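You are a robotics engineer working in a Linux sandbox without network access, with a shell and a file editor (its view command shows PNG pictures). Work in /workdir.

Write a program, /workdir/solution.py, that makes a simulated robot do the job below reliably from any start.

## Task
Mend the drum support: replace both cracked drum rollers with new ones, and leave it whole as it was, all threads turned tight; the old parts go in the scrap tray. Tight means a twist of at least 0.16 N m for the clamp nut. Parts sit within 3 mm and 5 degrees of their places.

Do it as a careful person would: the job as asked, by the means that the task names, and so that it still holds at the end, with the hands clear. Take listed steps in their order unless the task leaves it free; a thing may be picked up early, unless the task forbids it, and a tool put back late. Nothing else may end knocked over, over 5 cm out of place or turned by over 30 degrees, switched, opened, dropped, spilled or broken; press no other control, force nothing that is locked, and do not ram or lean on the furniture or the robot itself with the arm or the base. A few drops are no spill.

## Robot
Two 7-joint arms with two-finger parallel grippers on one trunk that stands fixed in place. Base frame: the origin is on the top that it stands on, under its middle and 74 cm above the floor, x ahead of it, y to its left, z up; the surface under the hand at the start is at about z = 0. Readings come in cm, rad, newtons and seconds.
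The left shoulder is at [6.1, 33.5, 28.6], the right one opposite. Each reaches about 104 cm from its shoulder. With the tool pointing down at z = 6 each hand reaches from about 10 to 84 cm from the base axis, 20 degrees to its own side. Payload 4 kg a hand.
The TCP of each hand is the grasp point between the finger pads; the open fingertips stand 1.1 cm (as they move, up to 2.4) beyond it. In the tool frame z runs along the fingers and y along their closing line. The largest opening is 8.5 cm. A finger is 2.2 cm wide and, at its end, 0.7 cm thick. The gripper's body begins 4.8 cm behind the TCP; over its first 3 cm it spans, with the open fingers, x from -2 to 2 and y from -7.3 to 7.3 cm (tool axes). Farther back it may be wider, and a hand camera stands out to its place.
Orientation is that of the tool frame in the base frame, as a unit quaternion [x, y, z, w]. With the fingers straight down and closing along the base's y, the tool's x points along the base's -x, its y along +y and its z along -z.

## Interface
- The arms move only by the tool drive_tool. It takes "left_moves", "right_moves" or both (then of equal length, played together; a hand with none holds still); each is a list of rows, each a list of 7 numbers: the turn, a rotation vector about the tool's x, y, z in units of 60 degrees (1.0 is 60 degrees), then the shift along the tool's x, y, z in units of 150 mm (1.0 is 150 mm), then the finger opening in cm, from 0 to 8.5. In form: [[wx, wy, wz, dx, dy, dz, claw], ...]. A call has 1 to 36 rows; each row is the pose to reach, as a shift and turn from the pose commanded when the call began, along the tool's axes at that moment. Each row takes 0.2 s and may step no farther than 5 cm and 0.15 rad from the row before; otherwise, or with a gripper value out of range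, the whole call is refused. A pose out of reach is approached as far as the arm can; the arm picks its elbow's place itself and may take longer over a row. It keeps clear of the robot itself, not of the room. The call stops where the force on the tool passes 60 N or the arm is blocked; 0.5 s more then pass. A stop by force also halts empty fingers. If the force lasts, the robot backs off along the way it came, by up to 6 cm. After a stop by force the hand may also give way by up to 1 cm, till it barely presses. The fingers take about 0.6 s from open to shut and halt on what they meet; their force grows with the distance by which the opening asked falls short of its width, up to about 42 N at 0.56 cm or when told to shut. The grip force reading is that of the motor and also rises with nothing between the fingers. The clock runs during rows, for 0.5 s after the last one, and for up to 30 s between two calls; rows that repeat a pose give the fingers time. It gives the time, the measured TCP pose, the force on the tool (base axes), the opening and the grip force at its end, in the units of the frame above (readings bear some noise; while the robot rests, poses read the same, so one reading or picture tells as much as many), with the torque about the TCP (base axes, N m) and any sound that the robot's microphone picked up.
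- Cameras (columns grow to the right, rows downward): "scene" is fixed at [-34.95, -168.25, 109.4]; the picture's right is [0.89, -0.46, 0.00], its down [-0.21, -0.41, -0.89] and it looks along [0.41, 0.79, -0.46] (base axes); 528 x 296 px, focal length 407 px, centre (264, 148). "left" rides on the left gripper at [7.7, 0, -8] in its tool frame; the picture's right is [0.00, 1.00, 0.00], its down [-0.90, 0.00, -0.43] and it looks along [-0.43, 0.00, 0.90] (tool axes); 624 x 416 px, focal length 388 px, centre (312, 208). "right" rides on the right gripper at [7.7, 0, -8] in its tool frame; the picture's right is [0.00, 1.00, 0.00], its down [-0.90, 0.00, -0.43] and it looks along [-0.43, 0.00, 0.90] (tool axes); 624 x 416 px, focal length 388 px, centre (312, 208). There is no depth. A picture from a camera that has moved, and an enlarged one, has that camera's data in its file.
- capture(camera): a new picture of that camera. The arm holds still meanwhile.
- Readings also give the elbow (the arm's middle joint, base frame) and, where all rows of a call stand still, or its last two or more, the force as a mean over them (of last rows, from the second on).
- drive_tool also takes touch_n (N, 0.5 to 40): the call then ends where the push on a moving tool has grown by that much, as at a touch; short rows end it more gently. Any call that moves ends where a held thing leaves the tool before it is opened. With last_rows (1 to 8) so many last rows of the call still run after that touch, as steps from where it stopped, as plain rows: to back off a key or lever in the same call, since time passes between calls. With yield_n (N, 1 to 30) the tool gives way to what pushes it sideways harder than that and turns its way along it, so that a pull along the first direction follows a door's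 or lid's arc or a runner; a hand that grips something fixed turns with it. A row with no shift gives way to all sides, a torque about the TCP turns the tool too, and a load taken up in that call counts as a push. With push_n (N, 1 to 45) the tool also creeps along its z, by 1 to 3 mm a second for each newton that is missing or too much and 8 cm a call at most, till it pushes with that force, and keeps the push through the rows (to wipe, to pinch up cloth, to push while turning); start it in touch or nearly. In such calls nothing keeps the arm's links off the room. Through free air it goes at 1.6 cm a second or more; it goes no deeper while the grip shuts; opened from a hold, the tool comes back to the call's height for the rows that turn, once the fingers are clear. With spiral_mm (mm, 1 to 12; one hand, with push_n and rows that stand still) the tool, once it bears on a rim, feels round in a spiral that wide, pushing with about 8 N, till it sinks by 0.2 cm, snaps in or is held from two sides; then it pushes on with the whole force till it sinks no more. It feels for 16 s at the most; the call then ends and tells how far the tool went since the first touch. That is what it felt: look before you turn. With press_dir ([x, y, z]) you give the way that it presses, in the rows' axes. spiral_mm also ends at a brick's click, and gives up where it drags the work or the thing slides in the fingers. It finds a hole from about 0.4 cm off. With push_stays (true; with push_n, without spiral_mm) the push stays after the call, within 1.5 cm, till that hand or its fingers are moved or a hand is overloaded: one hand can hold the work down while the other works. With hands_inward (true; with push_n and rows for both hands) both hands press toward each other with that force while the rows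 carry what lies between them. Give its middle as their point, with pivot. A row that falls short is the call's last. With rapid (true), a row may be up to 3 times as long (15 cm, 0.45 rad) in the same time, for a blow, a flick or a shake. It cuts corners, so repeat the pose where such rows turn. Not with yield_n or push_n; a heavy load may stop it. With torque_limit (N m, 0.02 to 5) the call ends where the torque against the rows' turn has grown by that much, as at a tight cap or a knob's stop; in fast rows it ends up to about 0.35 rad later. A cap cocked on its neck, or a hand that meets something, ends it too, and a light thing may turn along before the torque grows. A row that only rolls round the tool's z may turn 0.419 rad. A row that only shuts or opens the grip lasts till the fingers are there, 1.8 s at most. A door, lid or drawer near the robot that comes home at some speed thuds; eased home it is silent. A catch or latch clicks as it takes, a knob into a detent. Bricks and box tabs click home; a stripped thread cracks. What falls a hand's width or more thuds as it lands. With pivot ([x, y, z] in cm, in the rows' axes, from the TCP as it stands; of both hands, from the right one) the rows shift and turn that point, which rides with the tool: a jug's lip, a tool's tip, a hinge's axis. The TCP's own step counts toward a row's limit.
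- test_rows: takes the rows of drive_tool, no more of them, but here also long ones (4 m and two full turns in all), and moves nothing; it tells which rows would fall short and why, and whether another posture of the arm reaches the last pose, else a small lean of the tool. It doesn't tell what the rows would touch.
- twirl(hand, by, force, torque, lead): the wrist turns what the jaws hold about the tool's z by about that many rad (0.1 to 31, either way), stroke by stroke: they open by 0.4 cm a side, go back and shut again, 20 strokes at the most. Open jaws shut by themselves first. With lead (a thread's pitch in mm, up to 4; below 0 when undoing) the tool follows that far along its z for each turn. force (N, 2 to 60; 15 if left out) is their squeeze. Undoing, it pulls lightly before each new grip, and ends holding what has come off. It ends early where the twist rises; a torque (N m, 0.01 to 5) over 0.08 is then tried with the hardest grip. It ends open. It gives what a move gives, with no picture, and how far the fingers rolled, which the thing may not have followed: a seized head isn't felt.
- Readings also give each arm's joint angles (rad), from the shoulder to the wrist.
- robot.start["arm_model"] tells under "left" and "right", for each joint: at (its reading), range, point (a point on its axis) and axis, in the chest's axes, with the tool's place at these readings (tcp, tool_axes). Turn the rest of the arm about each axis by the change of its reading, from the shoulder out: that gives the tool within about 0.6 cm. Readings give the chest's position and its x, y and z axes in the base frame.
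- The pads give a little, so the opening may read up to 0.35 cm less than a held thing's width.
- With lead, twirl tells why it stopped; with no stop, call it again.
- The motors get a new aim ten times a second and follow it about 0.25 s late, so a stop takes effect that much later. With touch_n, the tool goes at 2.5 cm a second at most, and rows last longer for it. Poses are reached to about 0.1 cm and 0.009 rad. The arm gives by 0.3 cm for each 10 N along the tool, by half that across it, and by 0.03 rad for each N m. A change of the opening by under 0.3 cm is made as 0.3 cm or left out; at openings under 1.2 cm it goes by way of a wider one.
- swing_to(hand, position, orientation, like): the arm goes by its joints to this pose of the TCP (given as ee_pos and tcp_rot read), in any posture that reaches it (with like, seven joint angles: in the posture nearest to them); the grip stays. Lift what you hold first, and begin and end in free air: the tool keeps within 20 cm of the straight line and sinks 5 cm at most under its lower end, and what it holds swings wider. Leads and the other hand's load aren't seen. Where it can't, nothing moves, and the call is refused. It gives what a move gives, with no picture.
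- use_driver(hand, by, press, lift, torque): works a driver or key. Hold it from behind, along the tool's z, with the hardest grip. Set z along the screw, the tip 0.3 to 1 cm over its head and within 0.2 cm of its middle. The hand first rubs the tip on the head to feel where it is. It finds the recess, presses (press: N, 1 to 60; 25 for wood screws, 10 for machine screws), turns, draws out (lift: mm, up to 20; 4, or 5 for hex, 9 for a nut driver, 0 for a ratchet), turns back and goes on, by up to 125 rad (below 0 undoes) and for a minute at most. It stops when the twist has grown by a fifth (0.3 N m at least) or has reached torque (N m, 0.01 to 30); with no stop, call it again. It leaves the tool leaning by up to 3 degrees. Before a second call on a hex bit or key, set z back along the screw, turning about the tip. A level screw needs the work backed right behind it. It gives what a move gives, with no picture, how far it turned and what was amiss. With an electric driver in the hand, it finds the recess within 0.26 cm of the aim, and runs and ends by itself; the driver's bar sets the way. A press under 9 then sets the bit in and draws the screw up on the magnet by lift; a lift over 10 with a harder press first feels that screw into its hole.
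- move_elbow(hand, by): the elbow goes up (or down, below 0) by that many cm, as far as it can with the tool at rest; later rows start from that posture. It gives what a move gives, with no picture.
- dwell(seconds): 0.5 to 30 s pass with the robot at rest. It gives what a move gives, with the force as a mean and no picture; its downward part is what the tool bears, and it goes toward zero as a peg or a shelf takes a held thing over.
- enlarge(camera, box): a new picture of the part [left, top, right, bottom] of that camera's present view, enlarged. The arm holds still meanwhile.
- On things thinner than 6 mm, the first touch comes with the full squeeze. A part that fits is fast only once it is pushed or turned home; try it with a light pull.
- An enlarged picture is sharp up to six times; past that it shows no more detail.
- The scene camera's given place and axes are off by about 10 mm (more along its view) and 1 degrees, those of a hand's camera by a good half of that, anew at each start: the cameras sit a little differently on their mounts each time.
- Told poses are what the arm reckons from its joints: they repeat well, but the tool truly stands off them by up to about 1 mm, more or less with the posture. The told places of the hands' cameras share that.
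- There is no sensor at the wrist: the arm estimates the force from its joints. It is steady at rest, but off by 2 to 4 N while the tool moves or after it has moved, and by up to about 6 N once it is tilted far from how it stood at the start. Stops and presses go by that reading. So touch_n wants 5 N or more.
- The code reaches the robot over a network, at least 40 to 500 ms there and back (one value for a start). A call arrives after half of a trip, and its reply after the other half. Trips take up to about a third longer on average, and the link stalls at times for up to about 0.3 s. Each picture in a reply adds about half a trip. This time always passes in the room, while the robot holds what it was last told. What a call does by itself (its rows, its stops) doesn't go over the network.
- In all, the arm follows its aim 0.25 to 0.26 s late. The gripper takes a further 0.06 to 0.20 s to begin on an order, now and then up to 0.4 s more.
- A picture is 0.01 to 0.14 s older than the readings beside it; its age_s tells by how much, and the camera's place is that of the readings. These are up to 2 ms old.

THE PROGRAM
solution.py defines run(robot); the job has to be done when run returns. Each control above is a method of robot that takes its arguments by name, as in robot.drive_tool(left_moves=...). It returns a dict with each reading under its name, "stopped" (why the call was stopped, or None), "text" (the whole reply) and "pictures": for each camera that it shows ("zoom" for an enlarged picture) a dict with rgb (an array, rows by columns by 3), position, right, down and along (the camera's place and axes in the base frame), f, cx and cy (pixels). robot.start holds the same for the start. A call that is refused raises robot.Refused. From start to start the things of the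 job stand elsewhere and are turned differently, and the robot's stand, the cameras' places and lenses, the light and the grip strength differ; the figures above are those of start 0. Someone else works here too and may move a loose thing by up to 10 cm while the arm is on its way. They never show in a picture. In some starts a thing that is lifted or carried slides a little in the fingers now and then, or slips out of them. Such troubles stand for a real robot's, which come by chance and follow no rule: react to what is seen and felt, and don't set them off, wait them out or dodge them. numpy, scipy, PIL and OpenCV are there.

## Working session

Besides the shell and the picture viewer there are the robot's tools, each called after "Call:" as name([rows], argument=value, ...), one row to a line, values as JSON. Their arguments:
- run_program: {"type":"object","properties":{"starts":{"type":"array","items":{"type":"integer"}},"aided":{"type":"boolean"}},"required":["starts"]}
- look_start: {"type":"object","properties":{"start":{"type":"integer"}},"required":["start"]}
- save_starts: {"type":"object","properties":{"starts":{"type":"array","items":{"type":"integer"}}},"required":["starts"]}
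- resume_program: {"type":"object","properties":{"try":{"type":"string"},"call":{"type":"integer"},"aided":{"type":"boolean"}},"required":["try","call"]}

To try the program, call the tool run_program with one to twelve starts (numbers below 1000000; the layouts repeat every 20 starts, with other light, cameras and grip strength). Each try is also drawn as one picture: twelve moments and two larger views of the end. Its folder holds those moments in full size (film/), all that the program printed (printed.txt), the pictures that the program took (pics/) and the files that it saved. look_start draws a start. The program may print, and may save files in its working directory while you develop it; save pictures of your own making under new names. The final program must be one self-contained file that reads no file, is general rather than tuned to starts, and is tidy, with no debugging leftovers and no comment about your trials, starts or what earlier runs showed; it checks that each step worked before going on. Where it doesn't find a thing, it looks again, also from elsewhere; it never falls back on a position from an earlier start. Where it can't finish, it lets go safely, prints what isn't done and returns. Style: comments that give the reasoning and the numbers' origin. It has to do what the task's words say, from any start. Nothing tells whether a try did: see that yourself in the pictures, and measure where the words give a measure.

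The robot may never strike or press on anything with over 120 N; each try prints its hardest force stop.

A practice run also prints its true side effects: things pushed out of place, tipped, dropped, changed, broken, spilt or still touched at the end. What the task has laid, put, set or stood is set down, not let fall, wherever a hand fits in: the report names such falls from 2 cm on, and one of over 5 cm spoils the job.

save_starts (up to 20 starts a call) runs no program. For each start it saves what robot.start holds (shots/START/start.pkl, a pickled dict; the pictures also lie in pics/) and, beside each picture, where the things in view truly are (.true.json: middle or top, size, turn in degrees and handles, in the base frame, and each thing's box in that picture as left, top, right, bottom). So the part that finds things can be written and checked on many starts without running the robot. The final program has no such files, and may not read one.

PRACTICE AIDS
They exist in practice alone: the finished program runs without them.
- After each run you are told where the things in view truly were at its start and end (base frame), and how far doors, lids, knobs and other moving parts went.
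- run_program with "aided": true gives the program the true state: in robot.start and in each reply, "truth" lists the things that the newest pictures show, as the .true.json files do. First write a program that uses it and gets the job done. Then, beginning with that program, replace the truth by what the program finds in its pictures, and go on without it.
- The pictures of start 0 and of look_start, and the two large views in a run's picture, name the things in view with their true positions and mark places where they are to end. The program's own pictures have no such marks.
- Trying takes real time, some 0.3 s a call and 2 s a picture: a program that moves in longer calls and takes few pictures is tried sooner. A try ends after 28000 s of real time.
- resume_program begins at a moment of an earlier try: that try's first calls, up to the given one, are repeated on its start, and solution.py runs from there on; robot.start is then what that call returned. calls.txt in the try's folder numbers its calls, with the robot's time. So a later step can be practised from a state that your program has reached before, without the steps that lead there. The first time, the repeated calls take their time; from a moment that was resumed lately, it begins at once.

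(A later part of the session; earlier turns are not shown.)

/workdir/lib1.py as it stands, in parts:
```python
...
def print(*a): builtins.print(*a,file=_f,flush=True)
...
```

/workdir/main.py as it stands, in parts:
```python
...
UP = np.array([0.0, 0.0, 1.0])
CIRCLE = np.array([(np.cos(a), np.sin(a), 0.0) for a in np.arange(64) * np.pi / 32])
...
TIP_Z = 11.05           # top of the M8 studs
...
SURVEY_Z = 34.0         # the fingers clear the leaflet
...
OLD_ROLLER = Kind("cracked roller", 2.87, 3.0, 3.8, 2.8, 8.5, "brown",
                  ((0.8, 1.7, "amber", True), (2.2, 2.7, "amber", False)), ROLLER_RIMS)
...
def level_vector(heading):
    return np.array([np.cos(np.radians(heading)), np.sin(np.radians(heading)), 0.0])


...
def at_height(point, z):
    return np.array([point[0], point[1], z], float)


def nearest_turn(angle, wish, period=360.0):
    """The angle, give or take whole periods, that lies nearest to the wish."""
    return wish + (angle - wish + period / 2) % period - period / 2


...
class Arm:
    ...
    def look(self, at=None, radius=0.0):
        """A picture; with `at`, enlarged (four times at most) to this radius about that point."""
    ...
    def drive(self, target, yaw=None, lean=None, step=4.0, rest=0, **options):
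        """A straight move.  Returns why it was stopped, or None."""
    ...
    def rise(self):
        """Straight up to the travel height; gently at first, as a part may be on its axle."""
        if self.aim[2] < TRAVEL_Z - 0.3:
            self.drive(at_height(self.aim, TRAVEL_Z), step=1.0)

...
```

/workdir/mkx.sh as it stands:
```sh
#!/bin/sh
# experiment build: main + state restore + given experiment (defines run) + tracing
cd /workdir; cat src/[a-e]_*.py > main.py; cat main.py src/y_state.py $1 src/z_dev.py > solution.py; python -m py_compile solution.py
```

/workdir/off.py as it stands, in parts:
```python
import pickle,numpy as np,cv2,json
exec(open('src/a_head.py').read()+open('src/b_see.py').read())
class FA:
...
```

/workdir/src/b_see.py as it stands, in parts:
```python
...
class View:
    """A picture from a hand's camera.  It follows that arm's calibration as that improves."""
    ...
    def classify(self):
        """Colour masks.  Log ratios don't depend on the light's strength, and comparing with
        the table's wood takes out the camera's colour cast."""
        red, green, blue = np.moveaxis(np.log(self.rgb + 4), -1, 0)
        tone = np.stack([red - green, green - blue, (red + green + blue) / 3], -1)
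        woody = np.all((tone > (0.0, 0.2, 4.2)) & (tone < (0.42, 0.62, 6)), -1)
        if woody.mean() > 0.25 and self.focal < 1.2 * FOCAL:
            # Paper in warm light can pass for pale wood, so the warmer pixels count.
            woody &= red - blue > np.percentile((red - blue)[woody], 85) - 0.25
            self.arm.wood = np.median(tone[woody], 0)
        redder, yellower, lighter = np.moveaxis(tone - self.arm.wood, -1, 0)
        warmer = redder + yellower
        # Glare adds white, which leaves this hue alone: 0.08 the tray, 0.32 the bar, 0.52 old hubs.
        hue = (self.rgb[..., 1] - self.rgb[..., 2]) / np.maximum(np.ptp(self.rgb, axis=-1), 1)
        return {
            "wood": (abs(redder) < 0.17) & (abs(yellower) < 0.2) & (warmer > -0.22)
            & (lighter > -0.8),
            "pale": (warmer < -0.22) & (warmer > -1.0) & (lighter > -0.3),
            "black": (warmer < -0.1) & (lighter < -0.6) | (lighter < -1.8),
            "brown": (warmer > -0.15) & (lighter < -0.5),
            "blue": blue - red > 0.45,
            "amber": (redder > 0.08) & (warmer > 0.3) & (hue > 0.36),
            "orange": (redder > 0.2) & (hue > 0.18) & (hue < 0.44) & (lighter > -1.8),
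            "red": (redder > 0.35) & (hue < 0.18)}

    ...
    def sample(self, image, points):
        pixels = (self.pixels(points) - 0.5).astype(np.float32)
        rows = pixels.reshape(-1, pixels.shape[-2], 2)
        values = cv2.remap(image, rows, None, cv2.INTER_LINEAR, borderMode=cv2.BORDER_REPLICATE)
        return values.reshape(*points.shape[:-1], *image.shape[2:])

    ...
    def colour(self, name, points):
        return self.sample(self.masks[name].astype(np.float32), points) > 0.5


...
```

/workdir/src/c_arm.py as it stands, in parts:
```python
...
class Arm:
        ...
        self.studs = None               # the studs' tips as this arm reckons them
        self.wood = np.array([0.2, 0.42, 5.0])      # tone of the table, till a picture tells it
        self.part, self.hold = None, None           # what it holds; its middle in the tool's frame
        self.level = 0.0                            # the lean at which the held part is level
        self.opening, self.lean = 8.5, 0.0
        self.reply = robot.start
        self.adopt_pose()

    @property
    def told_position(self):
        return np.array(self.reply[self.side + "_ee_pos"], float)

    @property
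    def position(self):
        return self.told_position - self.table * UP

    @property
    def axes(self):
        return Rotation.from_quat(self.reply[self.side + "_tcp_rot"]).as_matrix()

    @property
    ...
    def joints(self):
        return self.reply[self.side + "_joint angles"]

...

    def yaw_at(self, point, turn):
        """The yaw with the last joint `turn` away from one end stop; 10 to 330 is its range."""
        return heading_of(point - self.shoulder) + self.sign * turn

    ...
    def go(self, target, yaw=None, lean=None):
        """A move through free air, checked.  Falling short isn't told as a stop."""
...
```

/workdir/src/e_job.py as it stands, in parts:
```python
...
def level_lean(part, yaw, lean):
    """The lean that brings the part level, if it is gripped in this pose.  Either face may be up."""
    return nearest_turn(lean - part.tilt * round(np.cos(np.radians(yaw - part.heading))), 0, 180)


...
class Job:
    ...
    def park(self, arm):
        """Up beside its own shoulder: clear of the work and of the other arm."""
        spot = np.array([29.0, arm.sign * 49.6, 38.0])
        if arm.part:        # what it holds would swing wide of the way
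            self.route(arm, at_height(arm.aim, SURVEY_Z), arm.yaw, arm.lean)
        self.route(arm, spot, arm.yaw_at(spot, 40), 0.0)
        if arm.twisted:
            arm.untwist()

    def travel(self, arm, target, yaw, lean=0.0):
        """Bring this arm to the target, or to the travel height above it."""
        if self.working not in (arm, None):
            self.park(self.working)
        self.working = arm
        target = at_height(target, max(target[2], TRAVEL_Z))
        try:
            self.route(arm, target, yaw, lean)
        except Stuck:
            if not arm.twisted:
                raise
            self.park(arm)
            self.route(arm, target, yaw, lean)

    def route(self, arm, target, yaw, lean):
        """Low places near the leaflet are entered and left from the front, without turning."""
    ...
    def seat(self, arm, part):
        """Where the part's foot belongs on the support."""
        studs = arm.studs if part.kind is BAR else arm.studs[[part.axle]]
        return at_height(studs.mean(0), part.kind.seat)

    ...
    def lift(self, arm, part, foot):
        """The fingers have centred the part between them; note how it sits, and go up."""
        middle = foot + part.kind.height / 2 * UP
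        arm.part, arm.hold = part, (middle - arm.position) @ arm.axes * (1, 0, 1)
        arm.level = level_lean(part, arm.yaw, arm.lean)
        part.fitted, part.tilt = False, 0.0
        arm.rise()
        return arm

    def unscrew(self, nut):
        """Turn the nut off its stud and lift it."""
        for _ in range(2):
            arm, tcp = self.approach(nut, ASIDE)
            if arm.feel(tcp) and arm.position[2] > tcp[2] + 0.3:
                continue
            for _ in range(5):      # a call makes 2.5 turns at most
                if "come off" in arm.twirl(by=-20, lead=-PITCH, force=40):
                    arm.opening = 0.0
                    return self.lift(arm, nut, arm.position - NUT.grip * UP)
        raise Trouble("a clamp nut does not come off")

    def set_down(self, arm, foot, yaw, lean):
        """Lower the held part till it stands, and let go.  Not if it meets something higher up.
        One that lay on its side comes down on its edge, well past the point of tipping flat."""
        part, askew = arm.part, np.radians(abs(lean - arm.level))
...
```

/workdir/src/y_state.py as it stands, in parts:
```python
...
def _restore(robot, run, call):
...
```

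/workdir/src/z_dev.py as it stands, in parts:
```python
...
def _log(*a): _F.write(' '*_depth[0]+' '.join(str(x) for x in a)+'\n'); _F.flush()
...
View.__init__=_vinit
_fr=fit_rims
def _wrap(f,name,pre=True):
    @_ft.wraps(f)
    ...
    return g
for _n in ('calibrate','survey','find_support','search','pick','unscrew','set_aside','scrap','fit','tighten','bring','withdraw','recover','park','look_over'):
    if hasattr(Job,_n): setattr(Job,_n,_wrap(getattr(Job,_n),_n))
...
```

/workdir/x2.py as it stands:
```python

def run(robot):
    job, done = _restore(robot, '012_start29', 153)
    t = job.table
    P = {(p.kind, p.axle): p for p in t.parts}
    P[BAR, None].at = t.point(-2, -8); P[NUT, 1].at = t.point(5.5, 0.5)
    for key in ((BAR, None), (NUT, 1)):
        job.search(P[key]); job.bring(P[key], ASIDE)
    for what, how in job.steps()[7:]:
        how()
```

View /workdir/v/a.png

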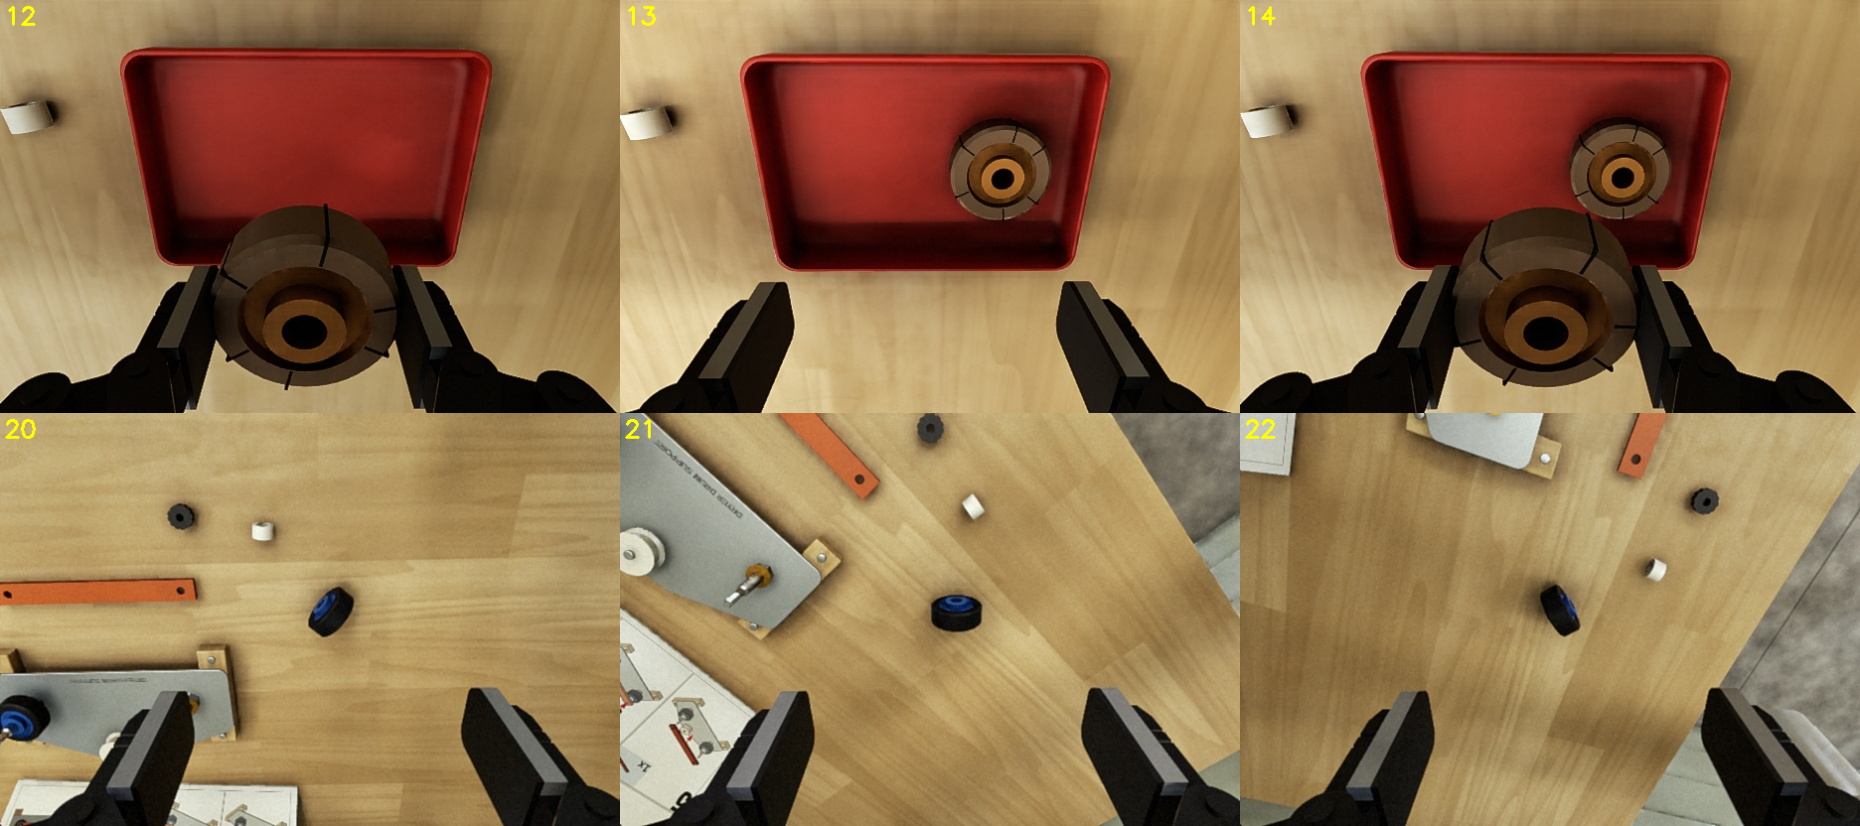

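```bash
cd /workdir && python - <<'EOF'
p='src/c_arm.py'; s=open(p).read()
s=s.replace('''    def yaw_at(self, point, turn):''','''    @property
    def flipped(self):
        return self.twisted and self.joints[1] < 0

    def yaw_at(self, point, turn):''')
open(p,'w').write(s)
p='src/e_job.py'; s=open(p).read()
s=s.replace('''        if arm.part:        # what it holds would swing wide of the way
            self.route(arm, at_height(arm.aim, SURVEY_Z), arm.yaw, arm.lean)
''','''        if arm.part:        # up first, as far as it gets: the bar sticks far out
            with suppress(Stuck):
                self.route(arm, at_height(arm.aim, SURVEY_Z), arm.yaw, arm.lean)
''')
s=s.replace('''        try:
            self.route(arm, target, yaw, lean)
        except Stuck:
            if not arm.twisted:
                raise
            self.park(arm)
            self.route(arm, target, yaw, lean)
''','''        with suppress(Stuck):
            self.route(arm, target, yaw, lean)
            if not arm.flipped:
                return
        if arm.twisted:
            self.park(arm)
        self.route(arm, target, yaw, lean)
''')
open(p,'w').write(s)
EOF
cat > x3.py <<'EOF'

def run(robot):
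    job, done = _restore(robot, '012_start29', 153)
    arm = job.arms[0]; arm.opening = 0.0
    def show(what, r):
        print(what, r.get('clock'), [(x['name'], x['centre'], x.get('tilt')) for x in r.get('truth') or [] if 'washer' in x['name'] or 'cracked' in x['name']])
    show('start', robot.start)
    show('right', robot.capture(camera='right'))
    show('scene', robot.enlarge(camera='scene', box=[230, 130, 330, 190]))
    left = job.arms[1]
    left.go(np.array([36., 5, 20]), nearest_turn(-45, left.yaw), 30)
    show('left', robot.capture(camera='left'))
    robot.dwell(seconds=10)
    show('right', robot.capture(camera='right'))
EOF
./mkx.sh x3.py; python scan.py 012_start29
```

```text
012_start29 scr1 | scr2 | scr2
```

Call:
resume_program(try="018_start29", call=414, aided=true)

```text
start 29: the program ran to its end; ended at 1331 s after 6 calls; force stops 0; side effects: dr worn1 is still touched; picture: runs/019_start29/film.png
truly, at the start (base frame, cm): tie bar middle [55.0, -5.0, 8.6], turned -90.0 degrees; drum roller middle [58.8, 21.2, 1.5], turned -152.0 degrees; axle spacer middle [55.0, 5.0, 7.5], turned -90.0 degrees; drum roller middle [41.9, 22.3, 1.5], turned -71.0 degrees; axle spacer middle [55.0, -15.0, 7.5], turned -90.0 degrees; clamp nut middle [55.0, 5.0, 9.9], turned -90.0 degrees; clamp nut middle [55.0, -15.0, 9.9], turned -90.0 degrees; cracked drum roller middle [55.0, 5.0, 5.3], turned -90.0 degrees; cracked drum roller middle [55.0, -15.0, 5.3], turned -90.0 degrees; scrap top [55.0, -34.0, 0.4], turned -90.0 degrees
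truly, at the end (base frame, cm): tie bar middle [40.5, -4.5, 0.5], turned -90.0 degrees; drum roller middle [58.8, 21.2, 1.5], turned -152.0 degrees; axle spacer middle [33.7, 15.5, 1.0], turned 84.0 degrees; drum roller middle [42.6, 22.8, 2.9], turned 139.0 degrees; axle spacer middle [38.7, -31.3, 1.0], turned -173.0 degrees; clamp nut middle [31.9, 7.0, 0.8], turned -157.0 degrees; clamp nut middle [39.6, -23.6, 1.2], turned 160.0 degrees; cracked drum roller middle [55.0, 5.0, 5.3], turned -90.0 degrees; cracked drum roller middle [55.1, -14.9, 13.7], turned -92.0 degrees; scrap top [55.0, -34.0, 0.4], turned -90.0 degrees; scrap tray middle [55.0, -34.0, 1.5], turned -90.0 degrees; leaflet middle [81.7, -3.6, 13.3], turned -94.0 degrees
start 1315.9 [('cracked drum roller', [55.0, 5.0, 5.3], 0), ('cracked drum roller', [55.1, -14.9, 13.7], 1)]
right None [('cracked drum roller', [55.0, 5.0, 5.3], 0), ('cracked drum roller', [55.1, -14.9, 13.7], 1)]
scene None [('cracked drum roller', [55.0, 5.0, 5.3], 0), ('cracked drum roller', [55.1, -14.9, 13.7], 1)]
left None [('cracked drum roller', [55.0, 5.0, 5.3], 0), ('cracked drum roller', [55.1, -14.9, 13.7], 1)]
right None [('cracked drum roller', [55.0, 5.0, 5.3], 0), ('cracked drum roller', [55.1, -14.9, 13.7], 1)]
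```

```bash
cd /workdir; ls runs/019_start29/pics | tail -8; python - <<'EOF'
import glob,cv2,numpy as np
fs=sorted(glob.glob('/workdir/runs/019_start29/pics/*.png'))[-4:]
print(fs)
ims=[cv2.resize(cv2.imread(f),(780,520)) for f in fs]
cv2.imwrite('/workdir/v/a.png',np.vstack([np.hstack(ims[:2]),np.hstack(ims[2:])]))
EOF
```

```text
463_right.json
463_right.png
464_zoom.json
464_zoom.png
466_left.json
466_left.png
468_right.json
468_right.png
['/workdir/runs/019_start29/pics/463_right.png', '/workdir/runs/019_start29/pics/464_zoom.png', '/workdir/runs/019_start29/pics/466_left.png', '/workdir/runs/019_start29/pics/468_right.png']
```

View /workdir/v/a.png

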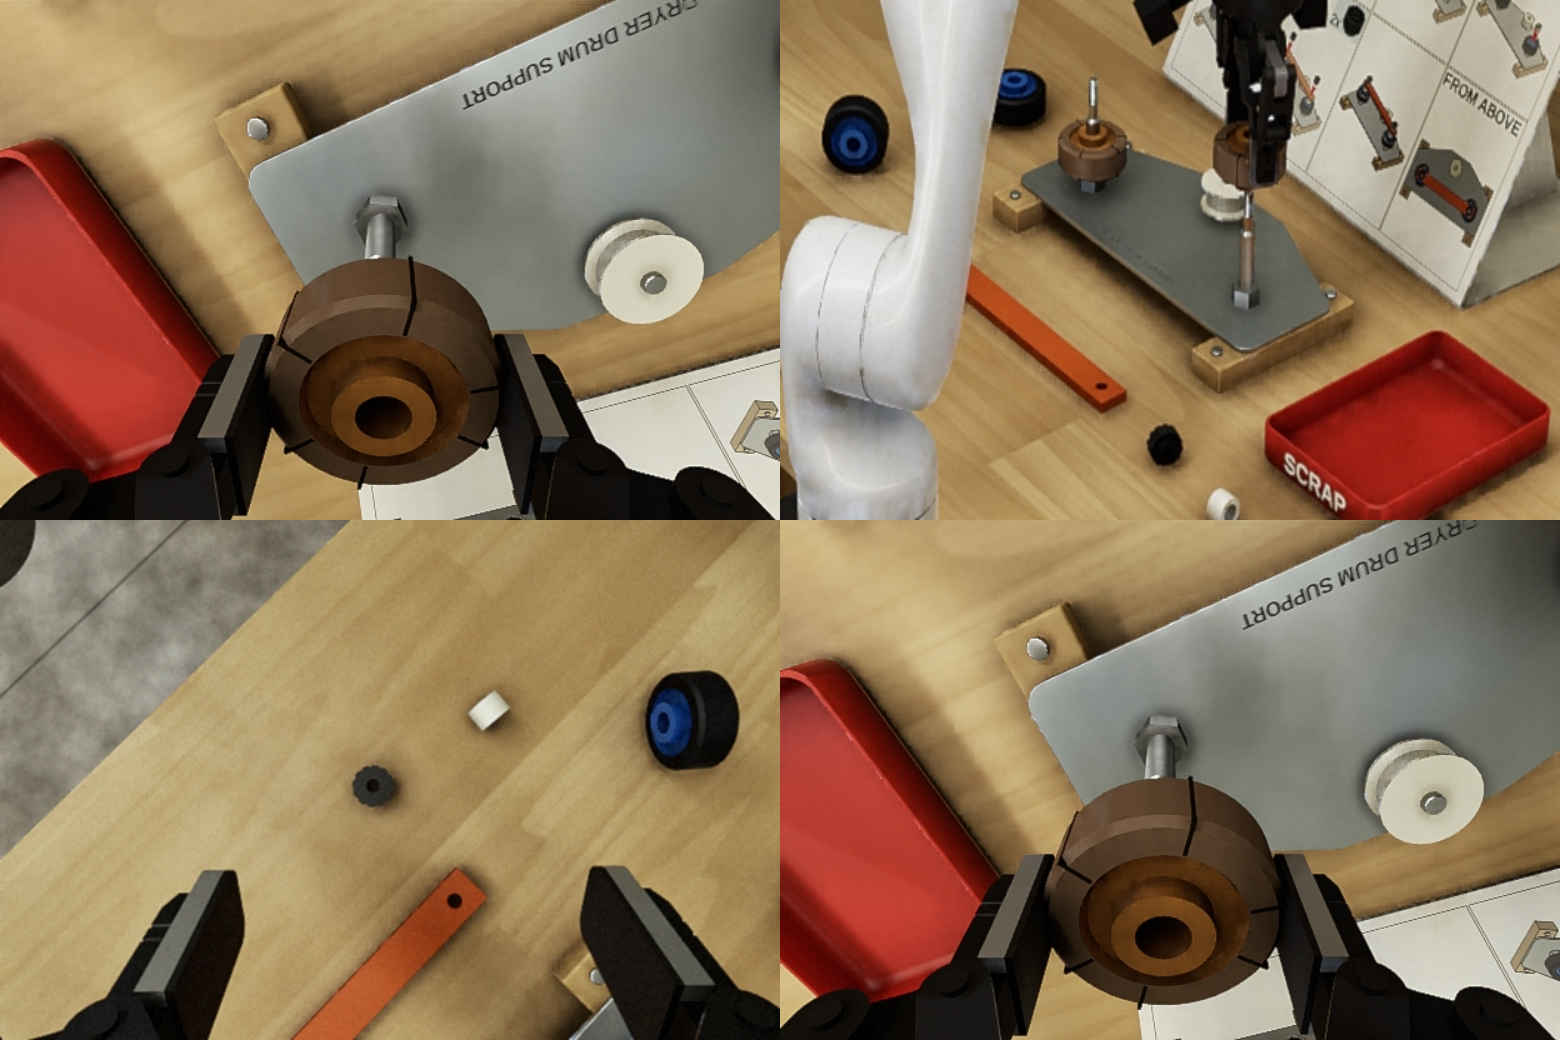

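```bash
cd /workdir && cat > x3.py <<'EOF'

def run(robot):
    job, done = _restore(robot, '012_start29', 153)
    arm = job.arms[0]; arm.opening = 0.0
    def show(what, r):
        print(what, r.get('clock'), [(x['name'], x['centre'], x.get('tilt')) for x in r.get('truth') or [] if 'washer' in x['name'] or 'cracked' in x['name']])
    left = job.arms[1]
    left.go(np.array([42., 10, 30]), nearest_turn(-60, left.yaw), -20)
    left.drive(np.array([46., 2, 20]), left.yaw, -65)
    arm.drive(at_height(arm.aim, 26), step=0.5)
    for z in (0, 1):
        show('left', robot.capture(camera='left'))
        v = left.look(arm.position - 2.5 * UP, 4.5)
        arm.drive(at_height(arm.aim, 32), step=0.5)
        left.drive(left.aim, left.yaw, -75)
EOF
./mkx.sh x3.py
```

```text
(no output)
```

Call:
resume_program(try="018_start29", call=414, aided=true)

```text
start 29: the program ran to its end; ended at 1336 s after 11 calls; force stops 0; side effects: dr worn1 is still touched; picture: runs/020_start29/film.png
truly, at the start (base frame, cm): tie bar middle [55.0, -5.0, 8.6], turned -90.0 degrees; drum roller middle [58.8, 21.2, 1.5], turned -152.0 degrees; axle spacer middle [55.0, 5.0, 7.5], turned -90.0 degrees; drum roller middle [41.9, 22.3, 1.5], turned -71.0 degrees; axle spacer middle [55.0, -15.0, 7.5], turned -90.0 degrees; clamp nut middle [55.0, 5.0, 9.9], turned -90.0 degrees; clamp nut middle [55.0, -15.0, 9.9], turned -90.0 degrees; cracked drum roller middle [55.0, 5.0, 5.3], turned -90.0 degrees; cracked drum roller middle [55.0, -15.0, 5.3], turned -90.0 degrees; scrap top [55.0, -34.0, 0.4], turned -90.0 degrees
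truly, at the end (base frame, cm): tie bar middle [40.5, -4.5, 0.5], turned -90.0 degrees; drum roller middle [58.8, 21.2, 1.5], turned -152.0 degrees; thrust washer middle [55.0, -15.1, 7.6], turned -107.0 degrees; drum roller middle [42.6, 22.8, 2.9], turned 139.0 degrees; axle spacer middle [38.7, -31.3, 1.0], turned -173.0 degrees; clamp nut middle [39.6, -23.6, 1.2], turned 160.0 degrees; cracked drum roller middle [55.0, 5.0, 5.3], turned -90.0 degrees; cracked drum roller middle [55.1, -14.9, 30.7], turned -92.0 degrees; scrap top [55.0, -34.0, 0.4], turned -90.0 degrees; scrap tray middle [55.0, -34.0, 1.5], turned -90.0 degrees; leaflet middle [81.7, -3.6, 13.3], turned -94.0 degrees
left None [('thrust washer', [55.2, -14.9, 22.7], 20), ('cracked drum roller', [55.0, 5.0, 5.3], 0), ('cracked drum roller', [55.1, -14.9, 24.7], 1)]
left None [('thrust washer', [55.0, -15.1, 7.6], 34), ('cracked drum roller', [55.0, 5.0, 5.3], 0), ('cracked drum roller', [55.1, -14.9, 30.7], 1)]
```

```bash
cd /workdir; cat > last.py <<'EOF'
import glob,cv2,numpy as np,sys
n=int(sys.argv[2]); c=int(sys.argv[3]) if len(sys.argv)>3 else 2
fs=sorted(glob.glob(f'/workdir/runs/{sys.argv[1]}*/pics/*.png'))[-n:]
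print(fs); w=1560//c
ims=[cv2.resize(cv2.imread(f),(w,w*2//3)) for f in fs]
while len(ims)%c: ims.append(ims[0]*0)
cv2.imwrite('/workdir/v/a.png',np.vstack([np.hstack(ims[i:i+c]) for i in range(0,len(ims),c)]))
EOF
python last.py 020 4
```

```text
['/workdir/runs/020_start29/pics/467_left.png', '/workdir/runs/020_start29/pics/468_zoom.png', '/workdir/runs/020_start29/pics/471_left.png', '/workdir/runs/020_start29/pics/472_zoom.png']
```

View /workdir/v/a.png

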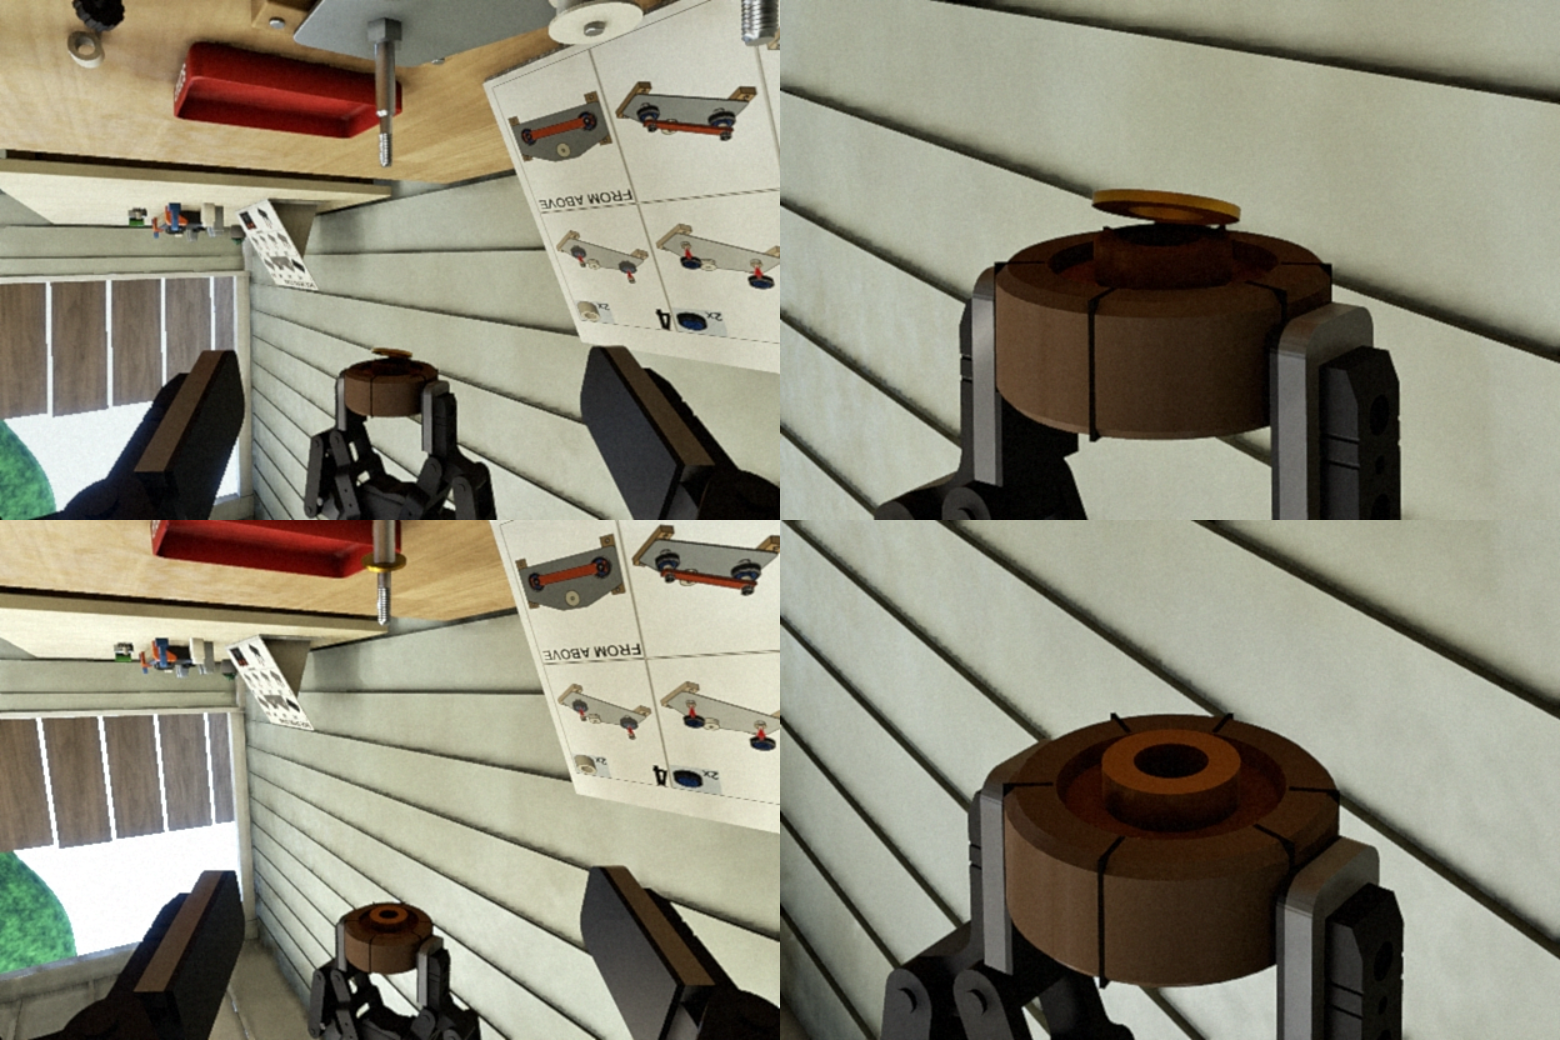

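```bash
cd /workdir && cat > x3.py <<'EOF'

def run(robot):
    job, done = _restore(robot, '012_start29', 153)
    arm = job.arms[0]; arm.opening = 0.0
    def show(what):
        r = robot.capture(camera='right')
        print(what, arm.reply['clock'], np.round(arm.position, 2), [(x['name'], x['centre'], x.get('tilt')) for x in r.get('truth') or [] if 'washer' in x['name']])
    top = at_height(arm.aim, 13.1)
    arm.drive(top, step=0.5); show('down')
    for k in range(3):
        rows = [[0, 0, w, 0, 0, z / 15, 0] for w, z in [(0.15, 2.5), (0.15, 2.5), (0, 0), (0, 0)] * 3]
        arm.reply = robot.drive_tool(right_moves=rows, rapid=True); print(arm.reply['stopped'], arm.width)
        show('shaken')
    arm.reply = robot.dwell(seconds=20); show('dwelt')
    arm.rise(); show('up')
EOF
./mkx.sh x3.py
```

```text
(no output)
```

Call:
resume_program(try="018_start29", call=414, aided=true)

```text
start 29: the program ran to its end; ended at 1350 s after 12 calls; force stops 0; side effects: dr worn1 is still touched; picture: runs/021_start29/film.png
truly, at the start (base frame, cm): tie bar middle [55.0, -5.0, 8.6], turned -90.0 degrees; drum roller middle [58.8, 21.2, 1.5], turned -152.0 degrees; axle spacer middle [55.0, 5.0, 7.5], turned -90.0 degrees; drum roller middle [41.9, 22.3, 1.5], turned -71.0 degrees; axle spacer middle [55.0, -15.0, 7.5], turned -90.0 degrees; clamp nut middle [55.0, 5.0, 9.9], turned -90.0 degrees; clamp nut middle [55.0, -15.0, 9.9], turned -90.0 degrees; cracked drum roller middle [55.0, 5.0, 5.3], turned -90.0 degrees; cracked drum roller middle [55.0, -15.0, 5.3], turned -90.0 degrees; scrap top [55.0, -34.0, 0.4], turned -90.0 degrees
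truly, at the end (base frame, cm): tie bar middle [40.5, -4.5, 0.5], turned -90.0 degrees; drum roller middle [58.8, 21.2, 1.5], turned -152.0 degrees; thrust washer middle [55.0, -15.0, 3.7], turned -98.0 degrees; drum roller middle [42.6, 22.8, 2.9], turned 139.0 degrees; cracked drum roller middle [55.0, 5.0, 5.3], turned -90.0 degrees; cracked drum roller middle [55.1, -14.9, 13.8], turned -92.0 degrees; scrap top [55.0, -34.0, 0.4], turned -90.0 degrees; scrap tray middle [55.0, -34.0, 1.5], turned -90.0 degrees; leaflet middle [81.7, -3.6, 13.3], turned -94.0 degrees
down 1317.4 [ 55.16 -14.93  13.06] []
None 5.8
shaken 1320.6 [ 55.18 -14.92  13.1 ] [('thrust washer', [55.0, -15.0, 3.7], 0)]
None 5.8
shaken 1324.0 [ 55.2  -14.97  13.08] [('thrust washer', [55.0, -15.0, 3.7], 0)]
None 5.8
shaken 1327.2 [ 55.15 -14.94  13.1 ] [('thrust washer', [55.0, -15.0, 3.7], 0)]
dwelt 1348.0 [ 55.15 -14.95  13.08] [('thrust washer', [55.0, -15.0, 3.7], 0)]
up 1349.4 [ 55.16 -14.93  15.  ] [('thrust washer', [55.0, -15.0, 3.7], 0)]
```

```bash
cd /workdir && python last.py 021 6 3
```

```text
['/workdir/runs/021_start29/pics/465_right.png', '/workdir/runs/021_start29/pics/467_right.png', '/workdir/runs/021_start29/pics/469_right.png', '/workdir/runs/021_start29/pics/471_right.png', '/workdir/runs/021_start29/pics/473_right.png', '/workdir/runs/021_start29/pics/475_right.png']
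```

View /workdir/v/a.png

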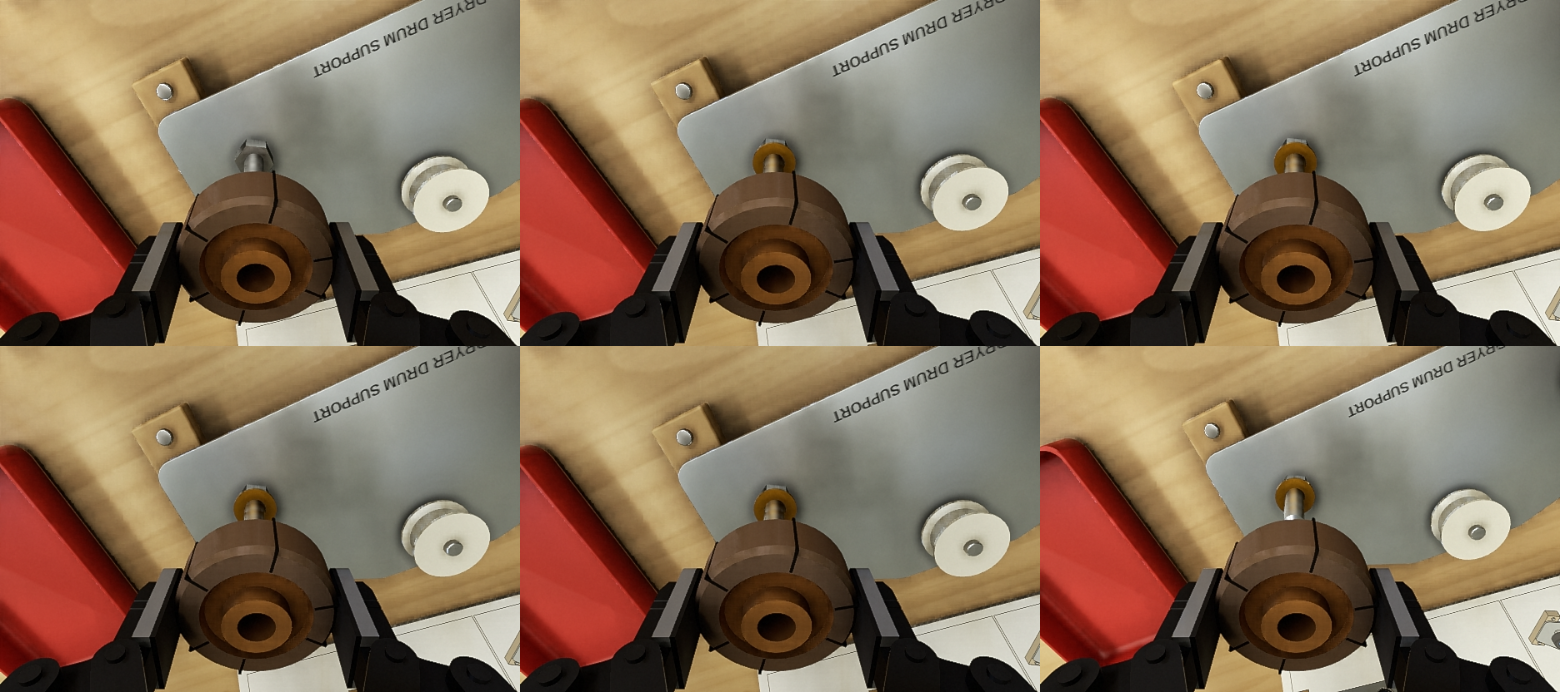

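```bash
cd /workdir && python - <<'EOF'
p='src/e_job.py'; s=open(p).read()
s=s.replace('''        arm.level = level_lean(part, arm.yaw, arm.lean)
        part.fitted, part.tilt = False, 0.0
        arm.rise()
        return arm
''','''        arm.level = level_lean(part, arm.yaw, arm.lean)
        if part.fitted and part.kind is OLD_ROLLER:
            self.leave_washer(arm, foot)
        part.fitted, part.tilt = False, 0.0
        arm.rise()
        return arm

    def leave_washer(self, arm, seat):
        """The thin washer can cling to the roller's hub.  So it is looked for on its seat while
        the roller is still round the stud, and shaken off there, where it can only slide back."""
        near_half = seat + 0.95 * CIRCLE[CIRCLE @ level_vector(arm.yaw) < 0]
        top = at_height(arm.aim, TIP_Z - 0.7 + OLD_ROLLER.grip)
        arm.drive(top, step=1.0)
        for _ in range(6):
            if arm.look().colour("brass", near_half).mean() > 0.5:
                return
            for dip in (2.3, 0.0) * 3:      # down to the axle's shoulder
                arm.drive(top - dip * UP)
        print("A thrust washer is not to be seen on its seat.")
''')
open(p,'w').write(s)
p='src/b_see.py'; s=open(p).read()
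s=s.replace('''            "blue": blue - red > 0.45,
''','''            "blue": blue - red > 0.45,
            "brass": yellower > 0.12,
''')
open(p,'w').write(s)
p='src/z_dev.py'; s=open(p).read()
s=s.replace("'withdraw','recover',","'withdraw','leave_washer',")
s=s.replace('''_fr=fit_rims
''','''_vc=View.colour
def _vcol(s,name,pts):
    r=_vc(s,name,pts)
    if name=='brass':
        c=s.sample(s.rgb,pts); _log('BRASS',round(float(r.mean()),2),np.round(np.median(c,0)),'yellower',np.round(np.percentile(np.log((c[:,1]+4)/(c[:,2]+4))-s.arm.wood[1],[10,50,90]),2))
    return r
View.colour=_vcol
''')
open(p,'w').write(s)
EOF
cat > x3.py <<'EOF'

def run(robot):
    job, done = _restore(robot, '012_start29', 153)
    arm = job.arms[0]; arm.opening = 0.0
    job.leave_washer(arm, at_height(arm.studs[0], 3.8))
    arm.rise(); arm.look()
EOF
./mkx.sh x3.py
```

```text
(no output)
```

Call:
resume_program(try="018_start29", call=414, aided=true)

```text
start 29: the program ran to its end; ended at 1324 s after 11 calls; force stops 0; side effects: dr worn1 is still touched; picture: runs/022_start29/film.png
truly, at the start (base frame, cm): tie bar middle [55.0, -5.0, 8.6], turned -90.0 degrees; drum roller middle [58.8, 21.2, 1.5], turned -152.0 degrees; axle spacer middle [55.0, 5.0, 7.5], turned -90.0 degrees; drum roller middle [41.9, 22.3, 1.5], turned -71.0 degrees; axle spacer middle [55.0, -15.0, 7.5], turned -90.0 degrees; clamp nut middle [55.0, 5.0, 9.9], turned -90.0 degrees; clamp nut middle [55.0, -15.0, 9.9], turned -90.0 degrees; cracked drum roller middle [55.0, 5.0, 5.3], turned -90.0 degrees; cracked drum roller middle [55.0, -15.0, 5.3], turned -90.0 degrees; scrap top [55.0, -34.0, 0.4], turned -90.0 degrees
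truly, at the end (base frame, cm): tie bar middle [40.5, -4.5, 0.5], turned -90.0 degrees; drum roller middle [58.8, 21.2, 1.5], turned -152.0 degrees; thrust washer middle [55.0, -15.0, 3.7], turned -112.0 degrees; drum roller middle [42.6, 22.8, 2.9], turned 139.0 degrees; cracked drum roller middle [55.0, 5.0, 5.3], turned -90.0 degrees; cracked drum roller middle [55.1, -14.9, 13.7], turned -92.0 degrees; scrap top [55.0, -34.0, 0.4], turned -90.0 degrees; scrap tray middle [55.0, -34.0, 1.5], turned -90.0 degrees; leaflet middle [81.7, -3.6, 13.3], turned -94.0 degrees
```

```bash
cd /workdir && cut -c1-150 runs/022_start29/log.txt; ./mkx.sh x2.py
```

```text
> leave_washer  right [55.0, -15.04, 3.8]
 #1 drive r  t 1317.0 p [55.17, -14.93, 13.14] F [-1.0, 1.5, -0.9] w 5.8 J [0.5, 0.7, 0.3, 1.5, -0.2, 1.0, 2.5] 
 #2 V0 cracked roller[55.1, -14.9, 11.8]t1
 BRASS 0.0 [84. 79. 68.] yellower [-0.28 -0.24 -0.19]
 #3 drive r  t 1318.2 p [55.18, -14.93, 10.89] F [-0.2, 0.2, -1.1] w 5.8 J [0.5, 0.7, 0.3, 1.5, -0.2, 0.9, 2.6] 
 #4 drive r  t 1319.1 p [55.16, -14.9, 13.16] F [-1.4, 0.8, -1.3] w 5.8 J [0.5, 0.7, 0.3, 1.5, -0.2, 1.0, 2.5] 
 #5 drive r  t 1319.9 p [55.14, -14.96, 10.9] F [-1.1, 0.5, 0.6] w 5.8 J [0.5, 0.7, 0.3, 1.5, -0.2, 0.9, 2.6] 
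 #6 drive r  t 1320.7 p [55.18, -14.86, 13.21] F [-0.9, 0.4, 0.1] w 5.8 J [0.5, 0.7, 0.3, 1.5, -0.2, 1.0, 2.5] 
 #7 drive r  t 1321.6 p [55.15, -14.93, 10.91] F [-1.4, 1.5, 0.3] w 5.8 J [0.5, 0.7, 0.3, 1.5, -0.2, 0.9, 2.6] 
 #8 drive r  t 1322.5 p [55.16, -14.9, 13.17] F [-0.6, 0.9, -0.5] w 5.8 J [0.5, 0.7, 0.3, 1.5, -0.2, 1.0, 2.5] 
 #9 V1 thrust washer[55.0, -15.0, 3.7]t0 cracked roller[55.1, -14.9, 11.8]t1
 BRASS 1.0 [96. 60.  5.] yellower [1.44 1.52 1.6 ]
#10 drive r  t 1323.7 p [55.12, -14.99, 15.02] F [-0.5, 0.7, -0.6] w 5.8 J [0.5, 0.7, 0.3, 1.5, -0.2, 1.0, 2.5] 
#11 V2 thrust washer[55.0, -15.0, 3.7]t0 cracked roller[55.1, -14.9, 13.7]t1
```

Call:
resume_program(try="014_start29", call=350, aided=true)

```text
start 29: the program ran to its end; ended at 2307 s after 349 calls; force stops 0; side effects: none; picture: runs/023_start29/film.png
truly, at the start (base frame, cm): tie bar middle [55.0, -5.0, 8.6], turned -90.0 degrees; drum roller middle [58.8, 21.2, 1.5], turned -152.0 degrees; axle spacer middle [55.0, 5.0, 7.5], turned -90.0 degrees; drum roller middle [41.9, 22.3, 1.5], turned -71.0 degrees; axle spacer middle [55.0, -15.0, 7.5], turned -90.0 degrees; clamp nut middle [55.0, 5.0, 9.9], turned -90.0 degrees; clamp nut middle [55.0, -15.0, 9.9], turned -90.0 degrees; cracked drum roller middle [55.0, 5.0, 5.3], turned -90.0 degrees; cracked drum roller middle [55.0, -15.0, 5.3], turned -90.0 degrees; scrap top [55.0, -34.0, 0.4], turned -90.0 degrees
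truly, at the end (base frame, cm): tie bar middle [54.9, -5.0, 8.6], turned 90.0 degrees; drum roller middle [55.1, -15.0, 5.3], turned 177.0 degrees; axle spacer middle [55.0, 5.0, 7.5], turned -174.0 degrees; drum roller middle [55.0, 5.1, 5.3], turned 141.0 degrees; axle spacer middle [55.0, -15.0, 7.5], turned 100.0 degrees; clamp nut middle [55.0, 5.0, 9.9], turned -176.0 degrees; clamp nut middle [55.0, -15.0, 9.9], turned -79.0 degrees; cracked drum roller middle [50.8, -34.0, 1.9], turned -109.0 degrees; cracked drum roller middle [59.2, -34.0, 1.9], turned -92.0 degrees; scrap top [55.0, -34.0, 0.4], turned -90.0 degrees; scrap tray middle [55.0, -34.0, 1.5], turned -90.0 degrees
```

```bash
cd /workdir; python scan.py 023 | cut -c1-1500; grep -E "BRASS|swing|move_|RAISED|FOUND|proud" runs/023_start29/log.txt | sed 's/{.position.*} t/ t/' | cut -c1-170
```

```text
023_start29 :search | :short | :short | bar aside:search | scr1 | scr2 | new1 fit:roller tilt90 | new1 fit:search | new1 fit:short | new1 fit:replan | spacer0 fit:spacer tilt90 | spacer0 fit:search | spacer0 fit:replan | spacer1 fit:spacer tilt90 | spacer1 fit:spacer tilt90 | spacer1 fit:notready | spacer1 fit:replan | spacer1 fit:spacer tilt90 | spacer1 fit:spacer tilt90 | spacer1 fit:notready | spacer1 fit:search | spacer1 fit:short | spacer1 fit:short | spacer1 fit:spacer tilt180 | spacer1 fit:spacer tilt180 | spacer1 fit:spacer tilt180 | spacer1 fit:push | bar fit:tie bar tilt180 | bar fit:tie bar tilt180 | bar fit:tie bar tilt179 | nut0 fit:short | nut0 fit:nut tilt90 | nut0 fit:nut tilt90 | nut0 fit:replan | nut0 fit:nut tilt90 | nut0 fit:search | nut0 fit:short | nut1 fit:spacer tilt180 | nut1 fit:spacer tilt180 | scr2
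  #1 move_ r {'by': 30} t 1152.3 p [53.42, -24.8, 34.0] F [-0.6, 1.1, -0.2] w 8.53 J [2.9, -0.5, 2.5, 1.3, 0.3, 1.5, -2.1] ['right hand out of reach, approached as far as
   #4 move_ r {'by': 30} t 1163.1 p [37.06, -8.3, 34.08] F [0.2, 1.2, -0.3] w 8.53 J [2.9, -0.3, 2.0, 1.5, 0.3, 1.5, 2.4] ['right hand out of reach, approached as far as 
   #6 swing r  t 1174.1 p [29.02, -49.58, 37.94] F [-1.2, 0.2, -0.8] w 8.53 J [-0.7, -0.1, -0.0, 1.7, -0.0, 1.5, 2.5] 
FOUND tie barNone@[49.48, -8.43, 2.43] fitted False tilt 10.85 head 166.26 TRUE [49.5, -8.4, 2.7]t169y-14.0
FOUND clamp nut1@[55.54, -0.09, 2.3] fitted False tilt 0 head 0 TRUE [55.5, -0.1, 3.2]t0y108.0
   BRASS 1.0 [82. 53.  4.] yellower [1.42 1.53 1.69]
   BRASS 1.0 [77. 49.  4.] yellower [1.38 1.5  1.58]
    #117 move_ l {'by': 30} t 1428.9 p [52.03, 20.96, 34.01] F [0.6, 2.2, -1.2] w 8.53 J [0.6, 0.4, 0.6, 1.3, -0.2, 1.5, 0.0] ['left hand out of reach, approached as far 
  FOUND new roller1@[42.56, 22.85, 1.37] fitted False tilt 90 head 50 TRUE [42.6, 22.8, 2.9]t90y139.0
  FOUND spacer0@[38.57, -31.38, 0.4] fitted False tilt 90 head 100 TRUE [38.7, -31.3, 1.0]t90y-173.0
    #217 move_ l {'by': 30} t 1664.4 p [42.26, 20.76, 33.96] F [1.1, 0.7, -0.7] w 8.53 J [1.1, 0.2, 1.0, 1.6, -0.2, 1.4, -0.9] ['left hand out of reach, approached as far
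  FOUND spacer1@[33.69, 15.35, 0.4] fitted False tilt 90 head 170 TRUE [33.7, 15.5, 1.0]t90y84.0
   #222 move_ l {'by': 30} t 1682.9 p [34.82, 15.21, 15.0] F [2.0, 0.9, -2.4] w 4.37 J [3.0, -0.8, 2.3, 1.6, 0.3, 1.4, 2.5] ['left hand out of reach, approached as far as
   #224 swing l  t 1693.2 p [29.15, 49.58, 38.11] F [2.2, 1.0, 0.4] w 4.37 J [-0.6, -0.1, 0.0, 1.7, 0.0, 1.5, 2.5] 
  #271 move_ r {'by': 30} t 1806.5 p [54.92, -8.0, 15.05] F [-0.1, 1.7, -1.5] w 4.03 J [0.7, 0.7, 0.4, 1.4, -0.3, 1.1, -1.8] ['right hand out of reach, approached as far 
  FOUND clamp nut0@[39.89, -23.21, 0.48] fitted False tilt 90 head 50 TRUE [39.8, -23.3, 1.2]t90y150.0
  #314 move_ r {'by': 30} t 1910.3 p [36.32, -13.72, 15.0] F [-1.2, 0.5, 0.5] w 2.56 J [0.3, 0.4, -0.3, 2.0, 0.2, 0.8, 2.2] ['right hand out of reach, approached as far a
   = proud  right clamp nut0@[55.0, -15.04, 9.1] -> 0.09
   = proud  right clamp nut1@[54.98, 4.96, 9.1] -> -0.04
```

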